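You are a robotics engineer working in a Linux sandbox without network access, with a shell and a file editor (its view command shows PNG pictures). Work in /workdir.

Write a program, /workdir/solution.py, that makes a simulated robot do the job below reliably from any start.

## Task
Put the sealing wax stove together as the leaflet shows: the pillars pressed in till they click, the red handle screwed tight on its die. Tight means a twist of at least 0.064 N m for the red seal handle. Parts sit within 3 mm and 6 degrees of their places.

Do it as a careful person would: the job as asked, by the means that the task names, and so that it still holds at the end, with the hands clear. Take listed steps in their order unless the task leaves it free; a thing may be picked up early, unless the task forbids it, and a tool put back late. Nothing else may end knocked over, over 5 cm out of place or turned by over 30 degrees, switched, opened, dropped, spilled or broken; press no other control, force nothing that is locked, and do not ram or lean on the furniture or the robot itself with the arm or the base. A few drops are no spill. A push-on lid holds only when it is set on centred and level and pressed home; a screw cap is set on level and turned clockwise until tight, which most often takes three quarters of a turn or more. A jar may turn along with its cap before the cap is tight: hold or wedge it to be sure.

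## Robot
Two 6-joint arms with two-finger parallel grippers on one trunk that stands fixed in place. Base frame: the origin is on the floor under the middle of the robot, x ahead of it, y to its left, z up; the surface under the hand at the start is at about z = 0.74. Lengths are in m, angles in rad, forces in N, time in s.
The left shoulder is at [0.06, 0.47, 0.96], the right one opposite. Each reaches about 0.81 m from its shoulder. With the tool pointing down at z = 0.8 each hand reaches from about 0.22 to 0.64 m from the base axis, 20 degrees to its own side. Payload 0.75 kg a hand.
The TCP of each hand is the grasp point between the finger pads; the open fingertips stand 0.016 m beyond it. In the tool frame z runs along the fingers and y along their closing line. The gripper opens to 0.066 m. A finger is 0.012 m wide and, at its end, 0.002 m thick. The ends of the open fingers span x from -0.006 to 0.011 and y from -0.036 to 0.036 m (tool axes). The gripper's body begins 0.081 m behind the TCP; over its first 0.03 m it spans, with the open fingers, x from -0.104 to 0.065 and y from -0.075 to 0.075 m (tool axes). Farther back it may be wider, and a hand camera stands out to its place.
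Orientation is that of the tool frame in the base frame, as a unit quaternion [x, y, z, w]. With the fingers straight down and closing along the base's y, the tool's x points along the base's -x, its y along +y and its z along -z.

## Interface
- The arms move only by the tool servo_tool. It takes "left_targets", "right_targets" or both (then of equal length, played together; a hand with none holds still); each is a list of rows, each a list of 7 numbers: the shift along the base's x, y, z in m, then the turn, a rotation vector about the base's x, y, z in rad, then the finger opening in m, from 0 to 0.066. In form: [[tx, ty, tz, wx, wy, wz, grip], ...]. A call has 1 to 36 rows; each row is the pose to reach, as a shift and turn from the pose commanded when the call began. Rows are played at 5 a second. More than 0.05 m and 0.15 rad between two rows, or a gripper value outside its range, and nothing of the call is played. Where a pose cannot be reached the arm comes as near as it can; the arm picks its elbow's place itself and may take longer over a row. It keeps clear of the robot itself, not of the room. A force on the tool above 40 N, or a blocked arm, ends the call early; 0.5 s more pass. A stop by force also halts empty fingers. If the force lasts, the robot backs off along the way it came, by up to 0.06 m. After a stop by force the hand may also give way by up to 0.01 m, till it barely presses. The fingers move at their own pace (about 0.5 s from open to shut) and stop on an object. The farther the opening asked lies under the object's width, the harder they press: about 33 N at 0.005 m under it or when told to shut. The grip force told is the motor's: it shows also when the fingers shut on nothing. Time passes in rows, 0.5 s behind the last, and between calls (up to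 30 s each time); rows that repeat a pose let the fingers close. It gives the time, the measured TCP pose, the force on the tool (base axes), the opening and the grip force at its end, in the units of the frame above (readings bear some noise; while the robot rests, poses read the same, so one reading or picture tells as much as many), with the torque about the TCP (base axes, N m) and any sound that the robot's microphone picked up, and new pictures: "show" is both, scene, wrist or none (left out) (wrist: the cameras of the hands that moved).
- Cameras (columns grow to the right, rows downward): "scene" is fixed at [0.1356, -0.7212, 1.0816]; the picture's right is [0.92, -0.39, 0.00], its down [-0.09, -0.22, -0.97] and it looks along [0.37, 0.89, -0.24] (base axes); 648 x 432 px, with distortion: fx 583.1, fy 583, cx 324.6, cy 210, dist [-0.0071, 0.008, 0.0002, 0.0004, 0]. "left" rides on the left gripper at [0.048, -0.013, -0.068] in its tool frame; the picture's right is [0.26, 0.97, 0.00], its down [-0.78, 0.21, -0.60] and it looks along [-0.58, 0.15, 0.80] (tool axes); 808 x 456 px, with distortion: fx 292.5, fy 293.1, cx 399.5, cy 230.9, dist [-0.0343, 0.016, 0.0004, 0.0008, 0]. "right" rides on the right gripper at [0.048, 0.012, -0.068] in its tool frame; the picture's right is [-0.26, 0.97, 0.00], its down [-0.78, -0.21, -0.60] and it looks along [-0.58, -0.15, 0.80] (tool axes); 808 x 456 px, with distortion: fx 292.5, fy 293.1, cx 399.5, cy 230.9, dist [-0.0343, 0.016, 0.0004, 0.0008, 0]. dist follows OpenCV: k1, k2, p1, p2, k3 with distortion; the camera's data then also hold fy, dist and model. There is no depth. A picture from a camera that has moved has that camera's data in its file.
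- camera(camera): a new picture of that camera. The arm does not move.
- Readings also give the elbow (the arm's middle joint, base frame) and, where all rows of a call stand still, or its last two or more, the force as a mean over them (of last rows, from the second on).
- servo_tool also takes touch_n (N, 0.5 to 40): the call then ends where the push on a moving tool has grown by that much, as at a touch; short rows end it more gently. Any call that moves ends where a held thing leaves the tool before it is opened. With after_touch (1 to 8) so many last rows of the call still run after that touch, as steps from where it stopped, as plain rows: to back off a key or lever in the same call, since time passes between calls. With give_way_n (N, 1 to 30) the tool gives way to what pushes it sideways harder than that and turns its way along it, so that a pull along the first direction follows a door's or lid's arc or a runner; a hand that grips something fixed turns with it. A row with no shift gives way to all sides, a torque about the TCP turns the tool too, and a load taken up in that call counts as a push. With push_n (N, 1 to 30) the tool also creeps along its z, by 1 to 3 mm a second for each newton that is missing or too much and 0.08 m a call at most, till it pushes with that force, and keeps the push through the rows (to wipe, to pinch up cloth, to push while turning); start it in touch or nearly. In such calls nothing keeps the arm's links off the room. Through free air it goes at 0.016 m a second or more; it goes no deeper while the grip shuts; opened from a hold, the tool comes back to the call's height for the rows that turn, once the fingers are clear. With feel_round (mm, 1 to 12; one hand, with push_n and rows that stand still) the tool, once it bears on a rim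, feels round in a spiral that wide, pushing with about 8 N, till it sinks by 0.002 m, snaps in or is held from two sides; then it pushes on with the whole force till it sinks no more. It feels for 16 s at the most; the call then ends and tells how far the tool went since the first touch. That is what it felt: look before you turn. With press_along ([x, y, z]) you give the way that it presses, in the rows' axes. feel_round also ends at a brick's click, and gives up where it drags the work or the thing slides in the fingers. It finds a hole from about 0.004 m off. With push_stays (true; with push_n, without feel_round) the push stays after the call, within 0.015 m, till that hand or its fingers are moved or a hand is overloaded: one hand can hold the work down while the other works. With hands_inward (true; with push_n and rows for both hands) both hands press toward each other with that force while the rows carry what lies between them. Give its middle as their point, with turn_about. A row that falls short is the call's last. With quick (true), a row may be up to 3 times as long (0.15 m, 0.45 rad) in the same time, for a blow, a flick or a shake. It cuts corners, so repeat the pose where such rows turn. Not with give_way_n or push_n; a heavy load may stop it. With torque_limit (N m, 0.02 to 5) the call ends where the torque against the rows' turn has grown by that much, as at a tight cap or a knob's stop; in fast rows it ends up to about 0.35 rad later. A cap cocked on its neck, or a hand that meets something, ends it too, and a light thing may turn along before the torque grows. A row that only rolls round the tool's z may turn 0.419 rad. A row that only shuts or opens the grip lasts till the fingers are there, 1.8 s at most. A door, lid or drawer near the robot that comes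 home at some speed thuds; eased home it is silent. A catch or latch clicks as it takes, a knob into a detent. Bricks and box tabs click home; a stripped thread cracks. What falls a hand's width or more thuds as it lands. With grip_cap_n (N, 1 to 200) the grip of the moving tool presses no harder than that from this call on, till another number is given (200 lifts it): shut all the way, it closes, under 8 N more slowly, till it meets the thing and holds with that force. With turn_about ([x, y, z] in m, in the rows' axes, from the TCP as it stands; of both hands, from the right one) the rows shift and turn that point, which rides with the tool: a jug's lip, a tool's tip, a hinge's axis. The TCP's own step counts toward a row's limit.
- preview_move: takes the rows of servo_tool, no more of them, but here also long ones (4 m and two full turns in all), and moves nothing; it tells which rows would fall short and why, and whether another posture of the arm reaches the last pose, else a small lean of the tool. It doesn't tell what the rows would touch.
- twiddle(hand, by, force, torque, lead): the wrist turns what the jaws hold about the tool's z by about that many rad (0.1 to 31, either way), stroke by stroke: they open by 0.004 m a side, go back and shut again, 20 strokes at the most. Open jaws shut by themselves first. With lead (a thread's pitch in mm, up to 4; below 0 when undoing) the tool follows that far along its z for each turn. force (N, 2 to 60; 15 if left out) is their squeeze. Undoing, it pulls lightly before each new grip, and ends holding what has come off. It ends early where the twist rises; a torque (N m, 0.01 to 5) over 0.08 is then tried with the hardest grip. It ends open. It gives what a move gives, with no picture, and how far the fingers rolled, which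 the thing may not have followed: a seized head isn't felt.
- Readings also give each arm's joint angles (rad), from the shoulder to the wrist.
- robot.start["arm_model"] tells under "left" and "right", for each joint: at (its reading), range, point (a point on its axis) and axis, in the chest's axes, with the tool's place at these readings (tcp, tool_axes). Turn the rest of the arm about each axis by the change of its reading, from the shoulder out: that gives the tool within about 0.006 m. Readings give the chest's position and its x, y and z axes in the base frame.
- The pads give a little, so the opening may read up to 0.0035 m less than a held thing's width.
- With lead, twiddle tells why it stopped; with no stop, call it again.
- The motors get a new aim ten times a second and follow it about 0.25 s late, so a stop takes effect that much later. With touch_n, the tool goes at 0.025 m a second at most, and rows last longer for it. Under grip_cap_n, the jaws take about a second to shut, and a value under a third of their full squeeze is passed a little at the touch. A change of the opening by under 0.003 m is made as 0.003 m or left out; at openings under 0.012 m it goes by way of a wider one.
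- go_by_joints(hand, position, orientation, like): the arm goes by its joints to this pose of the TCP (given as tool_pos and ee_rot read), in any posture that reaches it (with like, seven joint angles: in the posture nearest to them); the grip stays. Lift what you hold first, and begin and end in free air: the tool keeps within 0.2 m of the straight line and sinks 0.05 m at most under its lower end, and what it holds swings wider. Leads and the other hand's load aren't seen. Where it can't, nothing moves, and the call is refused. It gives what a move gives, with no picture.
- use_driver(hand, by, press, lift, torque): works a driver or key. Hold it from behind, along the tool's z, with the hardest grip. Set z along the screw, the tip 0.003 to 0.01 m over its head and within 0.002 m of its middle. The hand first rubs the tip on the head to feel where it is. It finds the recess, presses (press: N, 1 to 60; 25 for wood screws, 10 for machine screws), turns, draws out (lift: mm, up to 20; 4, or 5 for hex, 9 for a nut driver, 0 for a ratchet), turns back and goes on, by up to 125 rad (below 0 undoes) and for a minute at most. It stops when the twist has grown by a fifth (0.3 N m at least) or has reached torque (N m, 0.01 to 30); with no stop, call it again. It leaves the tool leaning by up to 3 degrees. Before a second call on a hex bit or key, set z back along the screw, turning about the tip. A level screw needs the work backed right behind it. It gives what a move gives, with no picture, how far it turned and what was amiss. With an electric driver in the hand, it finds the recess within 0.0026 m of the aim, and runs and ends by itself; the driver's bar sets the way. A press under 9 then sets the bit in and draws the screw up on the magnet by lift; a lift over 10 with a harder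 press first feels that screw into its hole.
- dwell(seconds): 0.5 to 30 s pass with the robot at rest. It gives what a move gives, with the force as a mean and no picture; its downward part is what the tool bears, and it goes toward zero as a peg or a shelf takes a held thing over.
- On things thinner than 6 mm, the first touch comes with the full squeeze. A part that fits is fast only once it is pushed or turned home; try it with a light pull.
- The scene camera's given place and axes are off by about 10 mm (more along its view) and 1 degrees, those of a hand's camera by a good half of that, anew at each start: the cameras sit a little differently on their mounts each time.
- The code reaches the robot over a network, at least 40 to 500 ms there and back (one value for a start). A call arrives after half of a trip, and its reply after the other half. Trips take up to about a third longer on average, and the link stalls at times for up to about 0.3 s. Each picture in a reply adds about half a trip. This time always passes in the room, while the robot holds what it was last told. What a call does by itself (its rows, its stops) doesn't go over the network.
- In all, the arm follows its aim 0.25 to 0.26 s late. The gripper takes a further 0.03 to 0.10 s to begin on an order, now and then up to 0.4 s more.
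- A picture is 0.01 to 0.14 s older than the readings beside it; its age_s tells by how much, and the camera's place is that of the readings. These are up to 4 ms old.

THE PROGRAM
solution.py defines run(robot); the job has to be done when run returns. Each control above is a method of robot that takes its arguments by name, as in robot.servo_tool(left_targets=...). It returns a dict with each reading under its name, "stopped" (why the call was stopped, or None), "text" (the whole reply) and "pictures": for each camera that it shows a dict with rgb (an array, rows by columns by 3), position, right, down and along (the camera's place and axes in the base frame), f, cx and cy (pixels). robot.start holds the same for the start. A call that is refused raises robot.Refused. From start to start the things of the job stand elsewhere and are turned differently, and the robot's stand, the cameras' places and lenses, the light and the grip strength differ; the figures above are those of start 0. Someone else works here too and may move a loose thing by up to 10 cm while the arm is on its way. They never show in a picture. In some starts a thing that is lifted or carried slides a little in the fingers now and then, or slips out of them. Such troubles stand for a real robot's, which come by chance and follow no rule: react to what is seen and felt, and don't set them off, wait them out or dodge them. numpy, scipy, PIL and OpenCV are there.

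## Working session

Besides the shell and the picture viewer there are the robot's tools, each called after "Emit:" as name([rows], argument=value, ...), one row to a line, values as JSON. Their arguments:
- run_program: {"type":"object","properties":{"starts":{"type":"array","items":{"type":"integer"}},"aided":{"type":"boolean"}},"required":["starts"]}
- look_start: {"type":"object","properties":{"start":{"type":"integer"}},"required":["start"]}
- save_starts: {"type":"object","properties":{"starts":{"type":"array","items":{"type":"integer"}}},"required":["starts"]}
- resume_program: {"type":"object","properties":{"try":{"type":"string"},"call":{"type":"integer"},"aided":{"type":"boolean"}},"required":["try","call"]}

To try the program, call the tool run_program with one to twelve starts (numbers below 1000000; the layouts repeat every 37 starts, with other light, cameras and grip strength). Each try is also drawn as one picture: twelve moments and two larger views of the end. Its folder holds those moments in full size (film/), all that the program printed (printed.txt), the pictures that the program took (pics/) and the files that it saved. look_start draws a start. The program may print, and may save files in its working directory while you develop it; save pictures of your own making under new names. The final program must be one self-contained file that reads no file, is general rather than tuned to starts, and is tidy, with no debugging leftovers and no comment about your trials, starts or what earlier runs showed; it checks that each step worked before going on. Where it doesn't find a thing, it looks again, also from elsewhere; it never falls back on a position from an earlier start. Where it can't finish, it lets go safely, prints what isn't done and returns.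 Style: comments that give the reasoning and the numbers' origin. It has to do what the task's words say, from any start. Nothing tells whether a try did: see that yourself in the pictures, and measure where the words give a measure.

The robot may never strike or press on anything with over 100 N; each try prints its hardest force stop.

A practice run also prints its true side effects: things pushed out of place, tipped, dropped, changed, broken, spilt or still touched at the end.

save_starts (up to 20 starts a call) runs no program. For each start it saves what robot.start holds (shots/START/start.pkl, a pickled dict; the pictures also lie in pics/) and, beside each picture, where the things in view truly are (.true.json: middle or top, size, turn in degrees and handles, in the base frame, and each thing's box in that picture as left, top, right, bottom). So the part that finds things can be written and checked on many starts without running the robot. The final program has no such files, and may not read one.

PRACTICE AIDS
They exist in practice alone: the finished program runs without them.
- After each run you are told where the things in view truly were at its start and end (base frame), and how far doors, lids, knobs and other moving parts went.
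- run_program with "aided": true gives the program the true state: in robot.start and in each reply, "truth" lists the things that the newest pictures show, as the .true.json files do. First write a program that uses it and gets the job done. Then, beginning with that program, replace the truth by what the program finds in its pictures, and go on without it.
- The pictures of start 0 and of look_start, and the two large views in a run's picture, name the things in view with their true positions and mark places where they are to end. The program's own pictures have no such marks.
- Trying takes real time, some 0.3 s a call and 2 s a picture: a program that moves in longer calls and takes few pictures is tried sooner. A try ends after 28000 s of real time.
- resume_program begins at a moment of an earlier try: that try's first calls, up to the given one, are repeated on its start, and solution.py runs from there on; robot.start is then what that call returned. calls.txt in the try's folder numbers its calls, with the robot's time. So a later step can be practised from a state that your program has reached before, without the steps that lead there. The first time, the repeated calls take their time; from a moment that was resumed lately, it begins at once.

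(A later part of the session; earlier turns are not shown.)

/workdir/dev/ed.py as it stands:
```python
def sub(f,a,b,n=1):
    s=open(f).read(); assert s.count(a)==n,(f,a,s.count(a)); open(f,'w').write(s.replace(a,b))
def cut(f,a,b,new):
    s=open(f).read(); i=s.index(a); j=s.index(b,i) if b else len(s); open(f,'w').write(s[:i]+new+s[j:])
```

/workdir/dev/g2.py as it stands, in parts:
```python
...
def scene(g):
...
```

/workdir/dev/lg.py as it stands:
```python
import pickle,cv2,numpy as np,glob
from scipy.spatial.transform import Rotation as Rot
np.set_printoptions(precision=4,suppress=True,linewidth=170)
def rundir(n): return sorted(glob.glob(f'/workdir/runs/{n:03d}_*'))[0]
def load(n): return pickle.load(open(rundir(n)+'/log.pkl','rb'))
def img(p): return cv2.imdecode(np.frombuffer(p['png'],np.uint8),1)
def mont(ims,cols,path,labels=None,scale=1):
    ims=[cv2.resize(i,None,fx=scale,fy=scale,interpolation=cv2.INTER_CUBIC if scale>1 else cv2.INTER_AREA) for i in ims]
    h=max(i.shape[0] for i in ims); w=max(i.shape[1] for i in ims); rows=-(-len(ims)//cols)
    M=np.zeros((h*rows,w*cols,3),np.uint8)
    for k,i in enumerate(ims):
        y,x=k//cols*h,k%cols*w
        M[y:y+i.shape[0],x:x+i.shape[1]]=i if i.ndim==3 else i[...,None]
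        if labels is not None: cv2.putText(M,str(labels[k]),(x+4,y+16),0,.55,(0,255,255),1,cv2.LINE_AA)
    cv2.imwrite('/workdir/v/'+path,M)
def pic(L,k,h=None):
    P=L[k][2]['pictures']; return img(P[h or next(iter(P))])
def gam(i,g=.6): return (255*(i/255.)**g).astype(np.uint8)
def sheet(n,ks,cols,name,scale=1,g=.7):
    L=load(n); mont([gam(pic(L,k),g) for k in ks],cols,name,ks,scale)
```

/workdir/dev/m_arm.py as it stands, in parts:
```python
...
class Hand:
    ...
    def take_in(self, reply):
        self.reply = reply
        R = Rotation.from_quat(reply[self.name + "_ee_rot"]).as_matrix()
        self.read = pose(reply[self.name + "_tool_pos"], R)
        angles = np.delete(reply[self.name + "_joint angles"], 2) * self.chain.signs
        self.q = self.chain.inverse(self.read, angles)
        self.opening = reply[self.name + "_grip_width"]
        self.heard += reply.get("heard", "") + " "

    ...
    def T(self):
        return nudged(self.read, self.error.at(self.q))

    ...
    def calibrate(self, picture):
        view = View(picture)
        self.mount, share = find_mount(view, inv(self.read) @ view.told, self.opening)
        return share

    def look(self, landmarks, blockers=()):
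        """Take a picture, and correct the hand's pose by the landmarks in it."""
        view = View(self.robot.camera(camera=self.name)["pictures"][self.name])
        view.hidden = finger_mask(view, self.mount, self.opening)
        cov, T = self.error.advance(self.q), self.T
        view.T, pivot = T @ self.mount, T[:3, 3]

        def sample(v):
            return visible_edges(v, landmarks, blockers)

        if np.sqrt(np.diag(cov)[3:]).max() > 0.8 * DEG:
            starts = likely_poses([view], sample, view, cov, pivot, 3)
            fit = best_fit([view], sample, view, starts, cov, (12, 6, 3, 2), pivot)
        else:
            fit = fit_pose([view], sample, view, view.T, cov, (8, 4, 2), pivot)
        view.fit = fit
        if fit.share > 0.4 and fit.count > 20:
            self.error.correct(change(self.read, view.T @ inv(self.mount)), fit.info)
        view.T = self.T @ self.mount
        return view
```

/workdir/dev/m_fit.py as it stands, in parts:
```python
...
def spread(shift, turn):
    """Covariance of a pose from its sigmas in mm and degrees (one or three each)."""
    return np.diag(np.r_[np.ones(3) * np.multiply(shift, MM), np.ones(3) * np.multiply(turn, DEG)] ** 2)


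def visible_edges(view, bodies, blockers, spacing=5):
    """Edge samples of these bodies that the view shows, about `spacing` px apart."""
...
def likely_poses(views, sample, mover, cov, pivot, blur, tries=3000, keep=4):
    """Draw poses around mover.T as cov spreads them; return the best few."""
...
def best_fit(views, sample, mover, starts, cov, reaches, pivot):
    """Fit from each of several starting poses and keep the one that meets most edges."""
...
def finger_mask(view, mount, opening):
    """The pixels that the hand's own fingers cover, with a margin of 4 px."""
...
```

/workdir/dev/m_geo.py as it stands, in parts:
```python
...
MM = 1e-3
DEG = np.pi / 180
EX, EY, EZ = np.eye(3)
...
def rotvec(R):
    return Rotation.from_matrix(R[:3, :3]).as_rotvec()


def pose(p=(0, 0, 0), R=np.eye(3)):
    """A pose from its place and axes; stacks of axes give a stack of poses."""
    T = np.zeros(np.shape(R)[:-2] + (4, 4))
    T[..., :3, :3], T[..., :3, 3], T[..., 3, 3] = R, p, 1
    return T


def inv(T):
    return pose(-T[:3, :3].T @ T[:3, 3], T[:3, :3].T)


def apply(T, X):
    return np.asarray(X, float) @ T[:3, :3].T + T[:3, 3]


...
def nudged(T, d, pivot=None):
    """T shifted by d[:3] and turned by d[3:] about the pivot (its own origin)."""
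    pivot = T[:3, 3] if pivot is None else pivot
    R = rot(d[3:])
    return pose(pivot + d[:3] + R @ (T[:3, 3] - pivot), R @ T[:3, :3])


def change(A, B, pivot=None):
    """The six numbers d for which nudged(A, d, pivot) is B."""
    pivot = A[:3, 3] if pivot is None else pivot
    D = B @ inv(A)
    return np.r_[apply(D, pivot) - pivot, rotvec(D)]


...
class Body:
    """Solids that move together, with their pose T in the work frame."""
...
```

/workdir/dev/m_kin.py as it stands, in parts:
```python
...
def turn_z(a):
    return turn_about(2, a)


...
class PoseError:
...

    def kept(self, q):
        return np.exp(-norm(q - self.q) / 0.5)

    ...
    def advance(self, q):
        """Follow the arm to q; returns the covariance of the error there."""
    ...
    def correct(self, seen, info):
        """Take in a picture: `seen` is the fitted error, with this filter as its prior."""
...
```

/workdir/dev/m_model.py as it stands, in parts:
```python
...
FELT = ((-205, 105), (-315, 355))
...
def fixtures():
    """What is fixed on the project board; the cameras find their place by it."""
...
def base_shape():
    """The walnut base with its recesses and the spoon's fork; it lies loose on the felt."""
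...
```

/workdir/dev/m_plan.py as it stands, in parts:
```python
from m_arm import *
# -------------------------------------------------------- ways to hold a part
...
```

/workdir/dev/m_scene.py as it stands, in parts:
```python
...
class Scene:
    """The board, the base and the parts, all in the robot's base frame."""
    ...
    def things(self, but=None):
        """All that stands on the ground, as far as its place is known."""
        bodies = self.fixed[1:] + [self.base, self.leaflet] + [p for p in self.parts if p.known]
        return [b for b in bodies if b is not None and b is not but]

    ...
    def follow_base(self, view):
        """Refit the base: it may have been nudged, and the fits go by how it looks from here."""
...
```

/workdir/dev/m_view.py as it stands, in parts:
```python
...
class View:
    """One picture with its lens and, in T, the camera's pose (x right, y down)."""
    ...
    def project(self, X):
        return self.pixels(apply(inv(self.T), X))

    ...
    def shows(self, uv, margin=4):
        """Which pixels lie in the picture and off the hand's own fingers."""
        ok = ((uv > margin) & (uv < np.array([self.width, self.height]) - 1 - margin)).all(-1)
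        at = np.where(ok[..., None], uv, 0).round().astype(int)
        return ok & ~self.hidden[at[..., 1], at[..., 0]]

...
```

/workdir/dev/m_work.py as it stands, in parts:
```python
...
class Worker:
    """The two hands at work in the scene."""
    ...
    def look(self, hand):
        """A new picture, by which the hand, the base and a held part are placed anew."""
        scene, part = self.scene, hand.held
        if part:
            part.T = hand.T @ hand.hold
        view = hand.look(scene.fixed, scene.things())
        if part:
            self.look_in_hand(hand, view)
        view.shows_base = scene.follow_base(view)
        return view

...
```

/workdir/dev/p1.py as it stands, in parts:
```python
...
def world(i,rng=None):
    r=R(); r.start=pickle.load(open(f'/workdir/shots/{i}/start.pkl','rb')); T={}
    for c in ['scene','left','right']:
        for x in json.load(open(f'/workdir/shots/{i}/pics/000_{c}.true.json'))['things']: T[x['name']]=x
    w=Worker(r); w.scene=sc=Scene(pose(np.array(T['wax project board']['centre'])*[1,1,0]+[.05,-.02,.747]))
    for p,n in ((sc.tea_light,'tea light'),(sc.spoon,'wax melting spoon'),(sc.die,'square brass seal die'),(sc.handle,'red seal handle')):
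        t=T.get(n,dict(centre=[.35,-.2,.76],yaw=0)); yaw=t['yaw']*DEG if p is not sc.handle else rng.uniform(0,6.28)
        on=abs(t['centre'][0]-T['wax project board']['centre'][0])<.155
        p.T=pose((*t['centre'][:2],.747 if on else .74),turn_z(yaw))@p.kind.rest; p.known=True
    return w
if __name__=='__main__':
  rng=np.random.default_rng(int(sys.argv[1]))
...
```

```bash
cd /workdir/dev; python - <<'E'
import json,glob
for i in (3,8,15,19,20,26):
    for c in ('scene','left','right'):
        for x in json.load(open(f'/workdir/shots/{i}/pics/000_{c}.true.json'))['things']:
            if 'leaf' in x['name'] or 'instr' in x['name']: print(i,c,x)
E
cat > ed1.py <<'E'
from ed import *
cut('m_arm.py','    def look(self, landmarks',None,'''    def picture(self):
        view = View(self.robot.camera(camera=self.name)["pictures"][self.name])
        view.T, view.hidden = self.T @ self.mount, finger_mask(view, self.mount, self.opening)
        return view

    def locate(self, view, landmarks, blockers, guess=None):
        """Correct the hand's pose by the landmarks in its newest picture; tells whether they showed."""
        cov, pivot = self.error.advance(self.q), self.T[:3, 3]
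        view.T = self.T @ self.mount

        def sample(v):
            return visible_edges(v, landmarks, blockers)

        if guess is None and np.sqrt(np.diag(cov)[3:]).max() > 0.8 * DEG:
            fit = best_fit([view], sample, view, likely_poses([view], sample, view, cov, pivot, 3), cov, (12, 6, 3, 2), pivot)
        else:
            fit = best_fit([view], sample, view, [view.T if guess is None else guess], cov, (8, 4, 2), pivot)
        view.fit = fit
        found = fit.share > 0.4 and fit.count > 20
        if found:
            self.error.correct(change(self.read, view.T @ inv(self.mount)), fit.info)
        view.T = self.T @ self.mount
        return found
''')
sub('m_work.py','''        view = hand.look(scene.fixed, scene.things())
''','''        view = hand.picture()
        hand.locate(view, scene.fixed, scene.things())
''')
E
python ed1.py
cat > m_find.py <<'E'
from m_arm import *
# ---------------------------------------------------------- finding things

def tints(view):
    """Per pixel: the logs of green over red and of blue over red, and the brightness."""
    log = np.log(cv2.GaussianBlur(view.rgb, (0, 0), 1.0) + 8)
    return log[..., 1] - log[..., 0], log[..., 2] - log[..., 0], view.smooth.max(2)


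def evolve(score, sigma, rounds=9, count=1200):
    """The vector that scores best, sought by drawing ever closer round the best twentieth."""
    rng, mean, cov = np.random.default_rng(0), np.zeros(len(sigma)), np.diag(np.square(sigma))
    for _ in range(rounds):
        draws = rng.multivariate_normal(mean, cov, count)
        best = draws[np.argsort(-score(draws))[:count // 20]]
        mean, cov = best.mean(0), 1.5 * np.cov(best.T) + 1e-3 * cov
    return best[0]


def sampled(view, picture, step=12):
    """Sight lines through a grid of pixels that show the room, and the picture's values there."""
    uv = np.stack(np.meshgrid(np.arange(6, view.width, step), np.arange(6, view.height, step)), -1).reshape(-1, 2)
    uv = uv[view.shows(uv)]
    return view.rays(uv), picture[uv[:, 1], uv[:, 0]]


def camera_over_board(view, guess):
    """Where this camera is in the work frame, or None; guess is the work frame's rough pose.

    The felt is the only large patch that is greener than red (by 13 to 25 %; the
    table, the floor and paper are not).  Its outline gives the pose roughly, edges finely.
    """
    green, _, bright = tints(view)
    rays, felt = sampled(view, (green > 0.06) & (bright > 35))
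    (x0, x1), (y0, y1) = np.multiply(FELT, MM)
    sigma, eye = np.array([0.07, 0.07, 0.006, 2.5 * DEG, 2.5 * DEG, 8 * DEG]), view.eye - guess[:3, 3]

    def placed(d):
        return (eye + d[..., :3]), Rotation.from_rotvec(d[..., 3:]).as_matrix()

    def score(d):
        at, R = placed(d)
        r = R.astype(np.float32) @ rays.T.astype(np.float32)
        x, y = (at[:, k, None] - at[:, 2:] * r[:, k] / np.minimum(r[:, 2], -1e-3) for k in (0, 1))
        inside = (x > x0) & (x < x1) & (y > y0) & (y < y1)
        # Things lie on the felt, so other colours within it count only half against a pose.
        return inside @ np.where(felt, 1, -0.5) - ((d / sigma) ** 2).sum(1)

    if felt.sum() < 30:
        return None
    at, R = placed(evolve(score, sigma))
    told, view.T = view.T, pose(at, R @ view.T[:3, :3])
    bodies, cov, pivot = fixtures(), spread(8, 1.2), np.zeros(3)
    blockers = bodies + [Body("base", base_shape())]

    def sample(v):
        return visible_edges(v, bodies, blockers)

    coarse = view.T
    fit = best_fit([view], sample, view, likely_poses([view], sample, view, cov, pivot, 3), 9 * cov, (12, 6, 3, 2), pivot)
    found, view.T = view.T, told
    view.debug = fit, change(coarse, found, pivot)
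    return found if fit.share > 0.5 and fit.count > 100 else None


def place_board(sightings, work):
    """The level work frame that asks the least of the hands' errors; sightings are (hand, camera's pose in it)."""
    def errors(work):
        return np.concatenate([np.linalg.solve(np.linalg.cholesky(hand.error.advance(hand.q)),
                                               change(hand.T, work @ camera @ inv(hand.mount)))
                               for hand, camera in sightings])

    free = np.eye(6)[[0, 1, 2, 5]]
    for _ in range(4):
        slope = np.array([errors(nudged(work, 1e-4 * d)) - errors(work) for d in free]).T / 1e-4
        work = nudged(work, np.linalg.lstsq(slope, -errors(work), rcond=None)[0] @ free)
    return work
E
sed -i 's/^from m_arm import \*/from m_find import */' m_plan.py
cat > s1.py <<'E'
from m_work import *
import pickle,glob,sys,time,json
from lg import mont
np.set_printoptions(precision=1,suppress=True,linewidth=190)
U6=np.repeat([MM,DEG],3)
class Replay:
    """serves the recorded pictures"""
    def __init__(s,d):
        s.d=d; s.rec=pickle.load(open(d+'/log.pkl','rb'))[1]; s.start=dict(s.rec[0][2]); s.start['pictures']={c:s.pic(0,c) for c in ('left','right')}
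        s.cams=[i for i,r in enumerate(s.rec) if r[0]=='camera']; s.truth={}
        for r in s.rec:
            for t in r[2].get('truth') or []: s.truth[t['name']]=t
    def pic(s,i,c):
        return dict(s.rec[i][2]['pictures'][c],rgb=cv2.imread('%s/pics/%03d_%s.png'%(s.d,i,c))[...,::-1])
    def goto(s,w,k):
        i=s.cams[k]; c=s.rec[i][1]['camera']; h=w.hands[c=='right']; j=i-1
        while c+'_tool_pos' not in s.rec[j][2]: j-=1
        h.take_in(s.rec[j][2]); s.i=i; return h
    def camera(s,camera): return {'pictures':{camera:s.pic(s.i,camera)}}
def board(d,verbose=True):
    r=Replay(d); w=Worker(r); t0=time.time()
    sh=[h.calibrate(r.start['pictures'][h.name]) for h in w.hands]
    O=pose(np.array(r.truth['wax project board']['centre'])*[1,1,0]+[.05,-.02,.747]); guess=pose((.52,.06,.747)); S=[];V=[]; out=''
    for k in (0,1):
        h=r.goto(w,k); v=h.picture(); C=camera_over_board(v,guess); out+=' %d/%.2f %s'%(v.debug[0].count,v.debug[0].share,v.debug[1]/U6)
        if C is not None: S.append((h,C)); V.append(v)
    W=place_board(S,guess); w.scene=Scene(W)
    for (h,C),v in zip(S,V): h.locate(v,w.scene.fixed,w.scene.things(),W@C); w.scene.follow_base(v)
    if verbose: print(d[-8:],'mount %.2f %.2f'%tuple(sh),out,'W',change(O,W)[[0,1,2,5]]/U6[[0,1,2,5]],'%.1fs'%(time.time()-t0))
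    w.O=O; return r,w,V
if __name__=='__main__':
    for s in sys.argv[1:]: board(glob.glob(f'/workdir/runs/01[3-9]_start{s}')[0])
E
python s1.py 0 1 2 3 4 5 6 7 8 9 10 11
```

```text
3 scene {'name': 'wax stove leaflet', 'centre': [0.779, 0.125, 0.873], 'size': [0.42, 0.193, 0.265], 'yaw': -82.0, 'tilt': 0, 'foot_top_z': [0.74, 1.005], 'box': [409, 5, 655, 235]}
3 left {'name': 'wax stove leaflet', 'centre': [0.779, 0.125, 0.873], 'size': [0.42, 0.193, 0.265], 'yaw': -82.0, 'tilt': 0, 'foot_top_z': [0.74, 1.005], 'box': [138, 284, 417, 463]}
3 right {'name': 'wax stove leaflet', 'centre': [0.779, 0.125, 0.873], 'size': [0.42, 0.193, 0.265], 'yaw': -82.0, 'tilt': 0, 'foot_top_z': [0.74, 1.005], 'box': [459, 246, 828, 473]}
8 scene {'name': 'wax stove leaflet', 'centre': [0.783, 0.154, 0.873], 'size': [0.42, 0.193, 0.265], 'yaw': -82.0, 'tilt': 0, 'foot_top_z': [0.74, 1.005], 'box': [416, 79, 655, 303]}
8 left {'name': 'wax stove leaflet', 'centre': [0.783, 0.154, 0.873], 'size': [0.42, 0.193, 0.265], 'yaw': -82.0, 'tilt': 0, 'foot_top_z': [0.74, 1.005], 'box': [-26, 190, 384, 472]}
8 right {'name': 'wax stove leaflet', 'centre': [0.783, 0.154, 0.873], 'size': [0.42, 0.193, 0.265], 'yaw': -82.0, 'tilt': 0, 'foot_top_z': [0.74, 1.005], 'box': [458, 297, 757, 467]}
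15 scene {'name': 'wax stove leaflet', 'centre': [0.743, 0.082, 0.873], 'size': [0.42, 0.193, 0.265], 'yaw': -91.0, 'tilt': 0, 'foot_top_z': [0.74, 1.005], 'box': [296, 64, 518, 249]}
15 left {'name': 'wax stove leaflet', 'centre': [0.743, 0.082, 0.873], 'size': [0.42, 0.193, 0.265], 'yaw': -91.0, 'tilt': 0, 'foot_top_z': [0.74, 1.005], 'box': [16, 258, 414, 468]}
15 right {'name': 'wax stove leaflet', 'centre': [0.743, 0.082, 0.873], 'size': [0.42, 0.193, 0.265], 'yaw': -91.0, 'tilt': 0, 'foot_top_z': [0.74, 1.005], 'box': [461, 254, 690, 464]}
19 scene {'name': 'wax stove leaflet', 'centre': [0.771, 0.19, 0.873], 'size': [0.42, 0.193, 0.265], 'yaw': -84.0, 'tilt': 0, 'foot_top_z': [0.74, 1.005], 'box': [364, 79, 607, 299]}
19 left {'name': 'wax stove leaflet', 'centre': [0.771, 0.19, 0.873], 'size': [0.42, 0.193, 0.265], 'yaw': -84.0, 'tilt': 0, 'foot_top_z': [0.74, 1.005], 'box': [64, 230, 421, 465]}
19 right {'name': 'wax stove leaflet', 'centre': [0.771, 0.19, 0.873], 'size': [0.42, 0.193, 0.265], 'yaw': -84.0, 'tilt': 0, 'foot_top_z': [0.74, 1.005], 'box': [449, 309, 828, 473]}
20 scene {'name': 'wax stove leaflet', 'centre': [0.755, 0.075, 0.873], 'size': [0.42, 0.193, 0.265], 'yaw': -97.0, 'tilt': 0, 'foot_top_z': [0.74, 1.005], 'box': [339, 153, 431, 243]}
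20 left {'name': 'wax stove leaflet', 'centre': [0.755, 0.075, 0.873], 'size': [0.42, 0.193, 0.265], 'yaw': -97.0, 'tilt': 0, 'foot_top_z': [0.74, 1.005], 'box': [91, 235, 419, 464]}
20 right {'name': 'wax stove leaflet', 'centre': [0.755, 0.075, 0.873], 'size': [0.42, 0.193, 0.265], 'yaw': -97.0, 'tilt': 0, 'foot_top_z': [0.74, 1.005], 'box': [408, 286, 613, 463]}
26 scene {'name': 'wax stove leaflet', 'centre': [0.757, 0.065, 0.873], 'size': [0.42, 0.193, 0.265], 'yaw': -87.0, 'tilt': 0, 'foot_top_z': [0.74, 1.005], 'box': [392, 114, 572, 287]}
26 left {'name': 'wax stove leaflet', 'centre': [0.757, 0.065, 0.873], 'size': [0.42, 0.193, 0.265], 'yaw': -87.0, 'tilt': 0, 'foot_top_z': [0.74, 1.005], 'box': [19, 261, 317, 468]}
26 right {'name': 'wax stove leaflet', 'centre': [0.757, 0.065, 0.873], 'size': [0.42, 0.193, 0.265], 'yaw': -87.0, 'tilt': 0, 'foot_top_z': [0.74, 1.005], 'box': [372, 290, 695, 464]}[ WARN:0@1.408] global loadsave.cpp:275 findDecoder imread_('/workdir/runs/013_start0/pics/006_left.png'): can't open/read file: check file path/integrity
Traceback (most recent call last):
  File "/workdir/dev/s1.py", line 32, in <module>
    for s in sys.argv[1:]: board(glob.glob(f'/workdir/runs/01[3-9]_start{s}')[0])
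                           ~~~~~^^^^^^^^^^^^^^^^^^^^^^^^^^^^^^^^^^^^^^^^^^^^^^^^^
  File "/workdir/dev/s1.py", line 25, in board
    h=r.goto(w,k); v=h.picture(); C=camera_over_board(v,guess); out+=' %d/%.2f %s'%(v.debug[0].count,v.debug[0].share,v.debug[1]/U6)
                     ~~~~~~~~~^^
  File "/workdir/dev/m_arm.py", line 191, in picture
    view = View(self.robot.camera(camera=self.name)["pictures"][self.name])
                ~~~~~~~~~~~~~~~~~^^^^^^^^^^^^^^^^^^
  File "/workdir/dev/s1.py", line 19, in camera
    def camera(s,camera): return {'pictures':{camera:s.pic(s.i,camera)}}
                                                     ~~~~~^^^^^^^^^^^^
  File "/workdir/dev/s1.py", line 14, in pic
    return dict(s.rec[i][2]['pictures'][c],rgb=cv2.imread('%s/pics/%03d_%s.png'%(s.d,i,c))[...,::-1])
                                               ~~~~~~~~~~~~~~~~~~~~~~~~~~~~~~~~~~~~~~~~~~~^^^^^^^^^^
TypeError: 'NoneType' object is not subscriptable
```

```bash
cd /workdir/dev; ls ../runs/013_start0/pics | grep png | tr '\n' ' '; echo; cut -c1-110 ../runs/013_start0/calls.txt; python - <<'E'
import pickle
b,rec=pickle.load(open('/workdir/runs/013_start0/log.pkl','rb'))
print([(i,r[0]) for i,r in enumerate(rec)])
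E
```

```text
000_left.png 000_right.png 000_scene.png 003_right.png 007_left.png 010_right.png 012_left.png 016_left.png 
1 3.6 s servo_tool
2 4.7 s go_by_joints
3 5.1 s camera
4 7.8 s servo_tool
5 8.8 s go_by_joints
6 9.2 s camera
7 11.6 s servo_tool
8 11.9 s camera
9 14.6 s servo_tool
10 15.0 s camera
11 18.5 s servo_tool
12 21.3 s servo_tool
13 21.6 s camera
[(0, 'start'), (1, 'servo_tool'), (2, 'go_by_joints'), (3, 'camera'), (4, 'servo_tool'), (5, 'go_by_joints'), (6, 'camera'), (7, 'servo_tool'), (8, 'camera'), (9, 'servo_tool'), (10, 'camera'), (11, 'servo_tool'), (12, 'servo_tool'), (13, 'camera')]
```

```bash
cd /workdir/dev; python - <<'E'
from ed import *
sub('s1.py',"rgb=cv2.imread('%s/pics/%03d_%s.png'%(s.d,i,c))[...,::-1])","rgb=cv2.imread('%s/pics/000_%s.png'%(s.d,c) if i==0 else sorted(glob.glob(s.d+'/pics/*.png'))[3+s.cams.index(i)])[...,::-1])")
E
python s1.py 0 1 2 3 4 5 6 7 8 9 10 11
```

```text
3_start0 mount 0.94 0.97  255/0.91 [ 1.7  2.4 -5.7 -1.4 -0.9 -0.5] 313/0.79 [ 1.1 -1.7 -5.   1.1  0.1 -0.2] W [ 2.2 -1.6 -1.1 -0.3] 2.3s
3_start1 mount 0.96 0.94  136/0.92 [ 0.5  3.  -0.5 -0.8 -0.4  0.2] 214/0.77 [-0.3  5.8  1.4 -0.8  0.3 -0.3] W [ 2.8 -2.7 -0.9  0.2] 2.2s
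3_start2 mount 0.94 0.93  264/0.95 [ 0.8  1.6 -2.5 -0.6  0.4 -0.1] 353/0.87 [ 0.2 -0.1 -1.8 -0.1  1.  -0.2] W [-2.5 -1.1 -0.9 -0. ] 2.2s
3_start3 mount 0.91 0.97  232/0.93 [ 0.5  1.5 -1.2 -0.2  1.4  0.3] 338/0.81 [ 1.5 -1.1  1.8 -0.8  1.8  0.1] W [-6.2 -6.9 -2.5 -1.8] 2.2s
3_start4 mount 0.93 0.95  245/0.93 [ 1.   1.  -0.4  0.   1.7 -0.2] 347/0.86 [ 0.6  3.5 -0.8 -0.1  0.4 -0. ] W [-4.9  0.1 -2.3 -1.5] 2.4s
3_start5 mount 0.94 0.93  264/0.84 [ 1.7  0.6 -2.1  0.3  1.2  0.1] 327/0.82 [ 1.   0.4 -1.4  0.2  1.2  0.1] W [-0.6  3.7 -1.3  0.6] 2.7s
3_start6 mount 0.94 0.98  270/0.94 [-1.   0.7  1.3  0.6  0.7  0.2] 387/0.81 [ 1.7 -3.  -2.5  1.1  0.2  0.2] W [-2.   2.8 -1.8  0.2] 2.4s
3_start7 mount 0.92 0.95  226/0.93 [ 1.   0.9 -1.7 -0.4  0.2 -0.2] 284/0.87 [-0.6 -2.1 -3.5  0.3  0.7 -0.3] W [ 2.1  5.3 -0.8  1.6] 2.3s
3_start8 mount 0.97 0.93  274/0.92 [ 1.4  3.2 -1.3  0.2  1.5 -0. ] 337/0.81 [ 0.7  0.2 -3.2  0.1  0.8  0.1] W [-0.6 -1.1 -1.  -1.6] 1.9s
3_start9 mount 0.91 0.96  235/0.89 [ 1.8 -0.2 -0.2  0.6  2.2 -0.3] 309/0.82 [ 0.4 -0.6 -3.6  0.7  0.1 -0. ] W [-4.6  2.4 -1.8 -1.5] 2.1s
_start10 mount 0.95 0.96  225/0.93 [ 1.8 -0.2  0.3  0.9  1.6 -0.3] 310/0.83 [ 0.8 -2.5 -9.3  1.5  0.1  0.2] W [-0.   5.3 -0.9 -0.3] 2.1s
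_start11 mount 0.95 0.90  275/0.92 [ 0.4 -0.3 -2.6 -0.4 -1.6 -0.3] 352/0.84 [ 0.2 -6.3 -0.8  0.3  0.3 -0.1] W [4.6 1.  0.  1.5] 2.3s
```

```bash
cd /workdir/dev; python - <<'E'
from ed import *
sub('m_kin.py','''    def kept(self, q):''','''    def allow_turn(self, pivot, sigma):
        """Allow for the whole room being thought turned about an upright axis through this point."""
        way = np.zeros(len(self.state))
        way[0], way[6:9] = 1, np.cross(EZ, self.chain.shoulder - pivot)
        self.cov += sigma ** 2 * np.outer(way, way)

    def kept(self, q):''')
sub('s1.py',"w.scene=Scene(W)\n","w.scene=Scene(W)\n    for h in w.hands: h.error.allow_turn(W[:3,3],1.3*DEG)\n")
E
cat > s2.py <<'E'
from s1 import *
N=['tea light','wax melting spoon','square brass seal die','red seal handle']
ims=[];lab=[]; store={}
for s in range(12):
    r,w,V=board(glob.glob(f'/workdir/runs/013_start{s}')[0],False); sc=w.scene
    for k in (2,3,4):
        h=r.goto(w,k); v=h.picture(); ok=h.locate(v,sc.fixed,sc.things()); V.append(v); print(s,k,ok,v.fit.count,'%.2f'%v.fit.share,end=' | ')
    print()
    tr={n:dict(t,centre=apply(sc.work@inv(w.O),t['centre'])) for n,t in r.truth.items()}
    store[s]=(sc.work,sc.base.T,V,tr)
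    for n in N:
        for v in V[:2]:
            uv=v.project(tr[n]['centre']) if n in tr else np.array([-9,-9.]); im=np.zeros((80,80,3),np.uint8)
            if (uv>0).all() and uv[0]<808 and uv[1]<456: im=cv2.getRectSubPix(v.rgb[...,::-1].astype(np.uint8),(80,80),tuple(map(float,uv)))
            ims.append(im); lab.append(str(s) if n==N[0] and v is V[0] else '')
pickle.dump(store,open('survey.pkl','wb'))
mont(ims,16,'a.png',lab,1.2)
E
python s2.py
```

```text
0 2 True 151 0.88 | 0 3 True 132 0.95 | 0 4 True 269 0.81 | 
1 2 True 173 0.95 | 1 3 True 149 0.93 | 1 4 True 172 0.87 | 
2 2 True 152 0.94 | 2 3 True 159 0.95 | 2 4 True 245 0.89 | 
3 2 True 153 0.61 | 3 3 True 142 0.94 | 3 4 True 290 0.83 | 
4 2 True 183 0.47 | 4 3 True 137 0.92 | 4 4 True 175 0.89 | 
5 2 True 152 0.81 | 5 3 True 147 0.91 | 5 4 True 283 0.85 | 
6 2 True 176 0.94 | 6 3 True 149 0.95 | 6 4 True 309 0.84 | 
7 2 True 162 0.87 | 7 3 True 139 0.67 | 7 4 True 130 0.85 | 
8 2 True 162 0.55 | 8 3 True 163 0.95 | 8 4 True 299 0.91 | 
9 2 True 155 0.55 | 9 3 True 136 0.94 | 9 4 True 271 0.88 | 
10 2 True 143 0.86 | 10 3 True 135 0.96 | 10 4 True 265 0.89 | 
11 2 True 147 0.95 | 11 3 True 143 0.60 | 11 4 True 251 0.90 | 
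```

View /workdir/v/a.png

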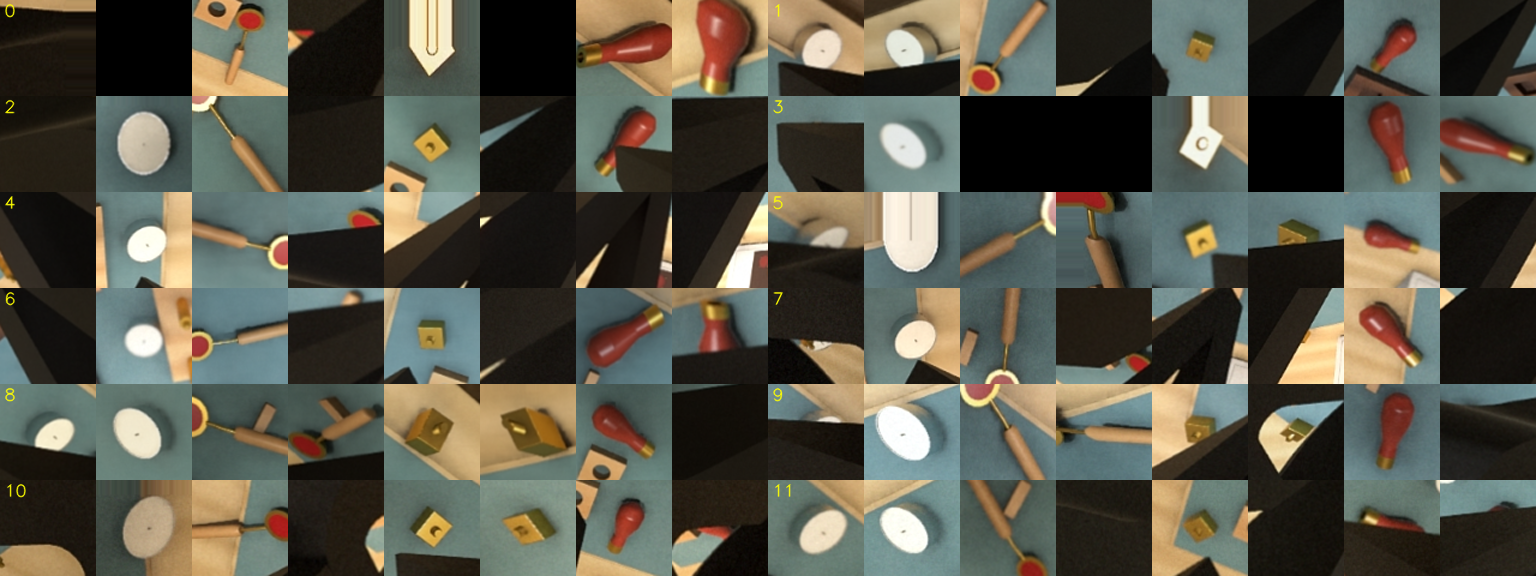

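```bash
cd /workdir/dev; cat > ov.py <<'E'
from m_work import *
from lg import mont
def overlay(v,bodies,blockers=(),col=(0,255,0),im=None,k=1):
    if im is None: im=cv2.resize(v.rgb[...,::-1].astype(np.uint8),None,fx=k,fy=k,interpolation=cv2.INTER_CUBIC)
    X,T=visible_edges(v,bodies,blockers,3)
    for u in v.project(X): cv2.circle(im,tuple(((u+.5)*k-.5).round().astype(int)),0 if k<2 else 1,col,-1)
    return im
E
cat > s3.py <<'E'
from s1 import *
from ov import overlay
S=pickle.load(open('survey.pkl','rb')); ims=[];lab=[]
for s,k in ((4,2),(8,2),(9,2),(11,3)):
    W,B,V,tr=S[s]; sc=Scene(W); ims.append(overlay(V[k],sc.things()+sc.fixed[:1],col=(255,0,255))); lab.append(s)
mont(ims,2,'a.png',lab,.9)
E
python s3.py
```

```text
(no output)
```

View /workdir/v/a.png

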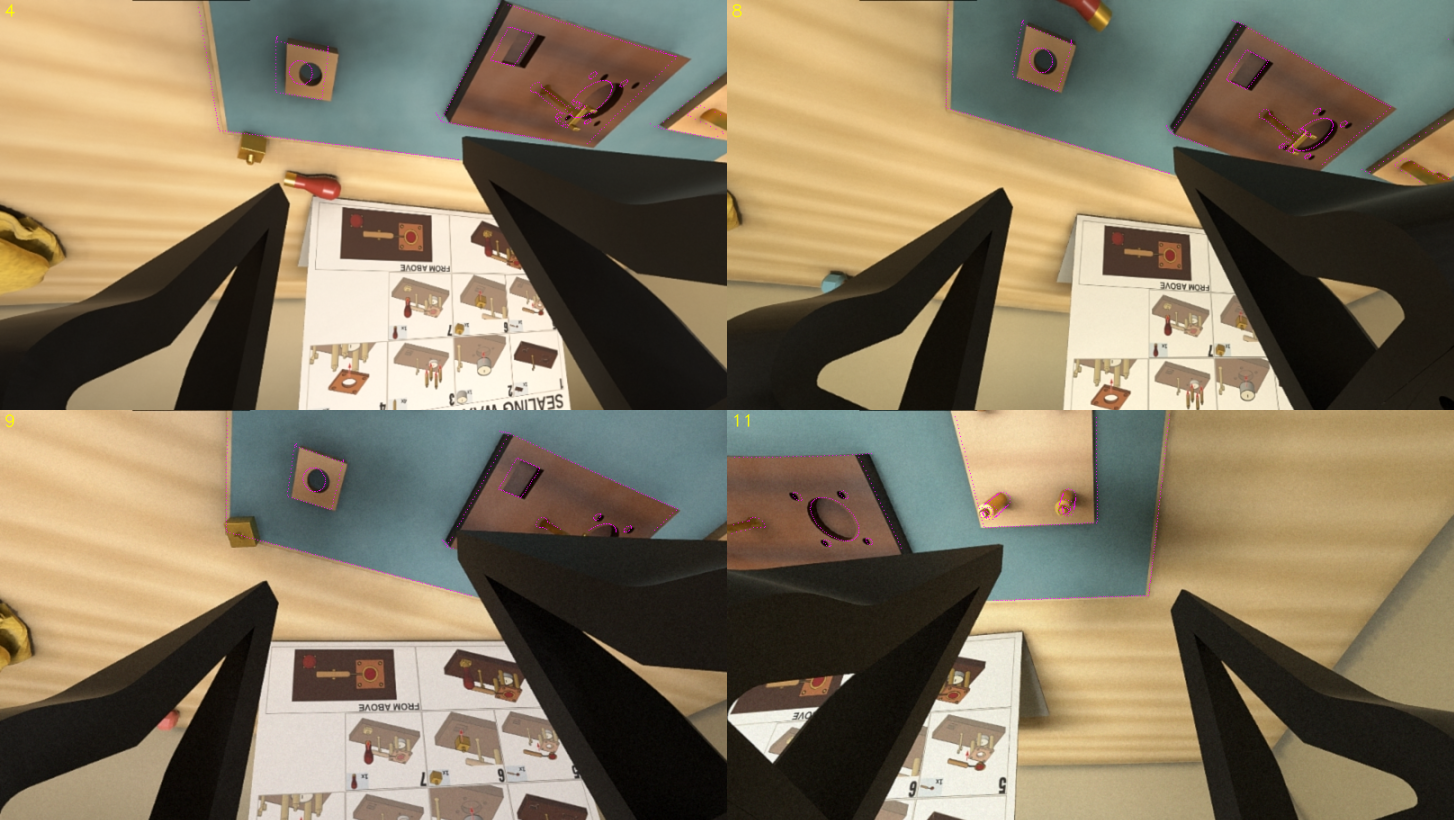

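```bash
cd /workdir/dev; python - <<'E'
from ed import *
cut('m_arm.py','        if guess is None and np.sqrt','        view.fit = fit','''        prior, starts = view.T, [view.T if guess is None else guess]
        fit = best_fit([view], sample, view, starts, cov, (8, 4, 2), pivot)
        # A true fit meets 80 to 95 % of the edges; with fewer it may have caught on the wrong ones.
        if fit.share < 0.8:
            starts, view.T = [view.T], prior
            starts += likely_poses([view], sample, view, 2 * cov, pivot, 3) + likely_poses([view], sample, view, cov, pivot, 1.5)
            fit = best_fit([view], sample, view, starts, cov, (6, 3, 2), pivot)
''')
sub('m_arm.py','fit.share > 0.4 and fit.count > 20','fit.share > 0.5 and fit.count > 20')
sub('m_find.py','''        return np.concatenate([np.linalg.solve(np.linalg.cholesky(hand.error.advance(hand.q)),
                                               change(hand.T, work @ camera @ inv(hand.mount)))
                               for hand, camera in sightings])
''','''        # The hands tell the heading to a degree or two; within that, the board is taken to lie square.
        square = 3 * np.tanh(rotvec(work)[2:] / (3 * DEG))
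        return np.concatenate([square] + [np.linalg.solve(np.linalg.cholesky(hand.error.advance(hand.q)),
                                                          change(hand.T, work @ camera @ inv(hand.mount)))
                                          for hand, camera in sightings])
''')
sub('s1.py','1.3*DEG','1*DEG')
E
python s2.py; cat > s4.py <<'E'
from s1 import *
S=pickle.load(open('survey.pkl','rb')); ims=[];lab=[]
# leaflet geometry against its true box
for s,k in ((3,2),(8,3)):
    W,B,V,tr=S[s]; v=V[k]; t=[x for x in json.load(open(f'/workdir/shots/{s}/pics/000_left.true.json'))['things'] if 'leaf' in x['name']][0]
    O=pose(np.array(json.load(open(f'/workdir/shots/{s}/pics/000_scene.true.json'))['things'][0]['centre'])*0+([.505,.03,.747] if s==3 else [.505,.08,.747]))
    T=W@inv(O)@pose((*t['centre'][:2],.74),turn_z((t['yaw']+90)*DEG)); im=v.rgb[...,::-1].astype(np.uint8).copy()
    for a,b in [((-96.5,-210,0),(-96.5,210,0))]+[((-96.5,y,0),(x,y,265)) for y in (-210,210) for x in (96.5,45)]+[((-96.5,y,0),(96.5,y,0)) for y in (-210,210)]:
        for u in v.project(apply(T,np.linspace(a,b,40)*MM)): cv2.circle(im,tuple(u.round().astype(int)),1,(255,0,255) if b[0]!=45 else (255,0,0),-1)
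    ims.append(im)
mont(ims,2,'a.png',None,.9)
E
python s4.py
```

```text
0 2 True 151 0.88 | 0 3 True 132 0.95 | 0 4 True 269 0.81 | 
1 2 True 173 0.95 | 1 3 True 149 0.93 | 1 4 True 172 0.87 | 
2 2 True 152 0.94 | 2 3 True 159 0.95 | 2 4 True 245 0.89 | 
3 2 True 153 0.91 | 3 3 True 142 0.95 | 3 4 True 290 0.83 | 
4 2 True 179 0.92 | 4 3 True 137 0.92 | 4 4 True 175 0.89 | 
5 2 True 152 0.81 | 5 3 True 147 0.91 | 5 4 True 283 0.85 | 
6 2 True 176 0.94 | 6 3 True 149 0.95 | 6 4 True 309 0.84 | 
7 2 True 162 0.86 | 7 3 True 139 0.90 | 7 4 True 129 0.87 | 
8 2 True 160 0.94 | 8 3 True 163 0.96 | 8 4 True 299 0.91 | 
9 2 True 155 0.84 | 9 3 True 136 0.94 | 9 4 True 271 0.88 | 
10 2 True 143 0.86 | 10 3 True 135 0.96 | 10 4 True 265 0.89 | 
11 2 True 147 0.95 | 11 3 True 141 0.95 | 11 4 True 251 0.90 | 
```

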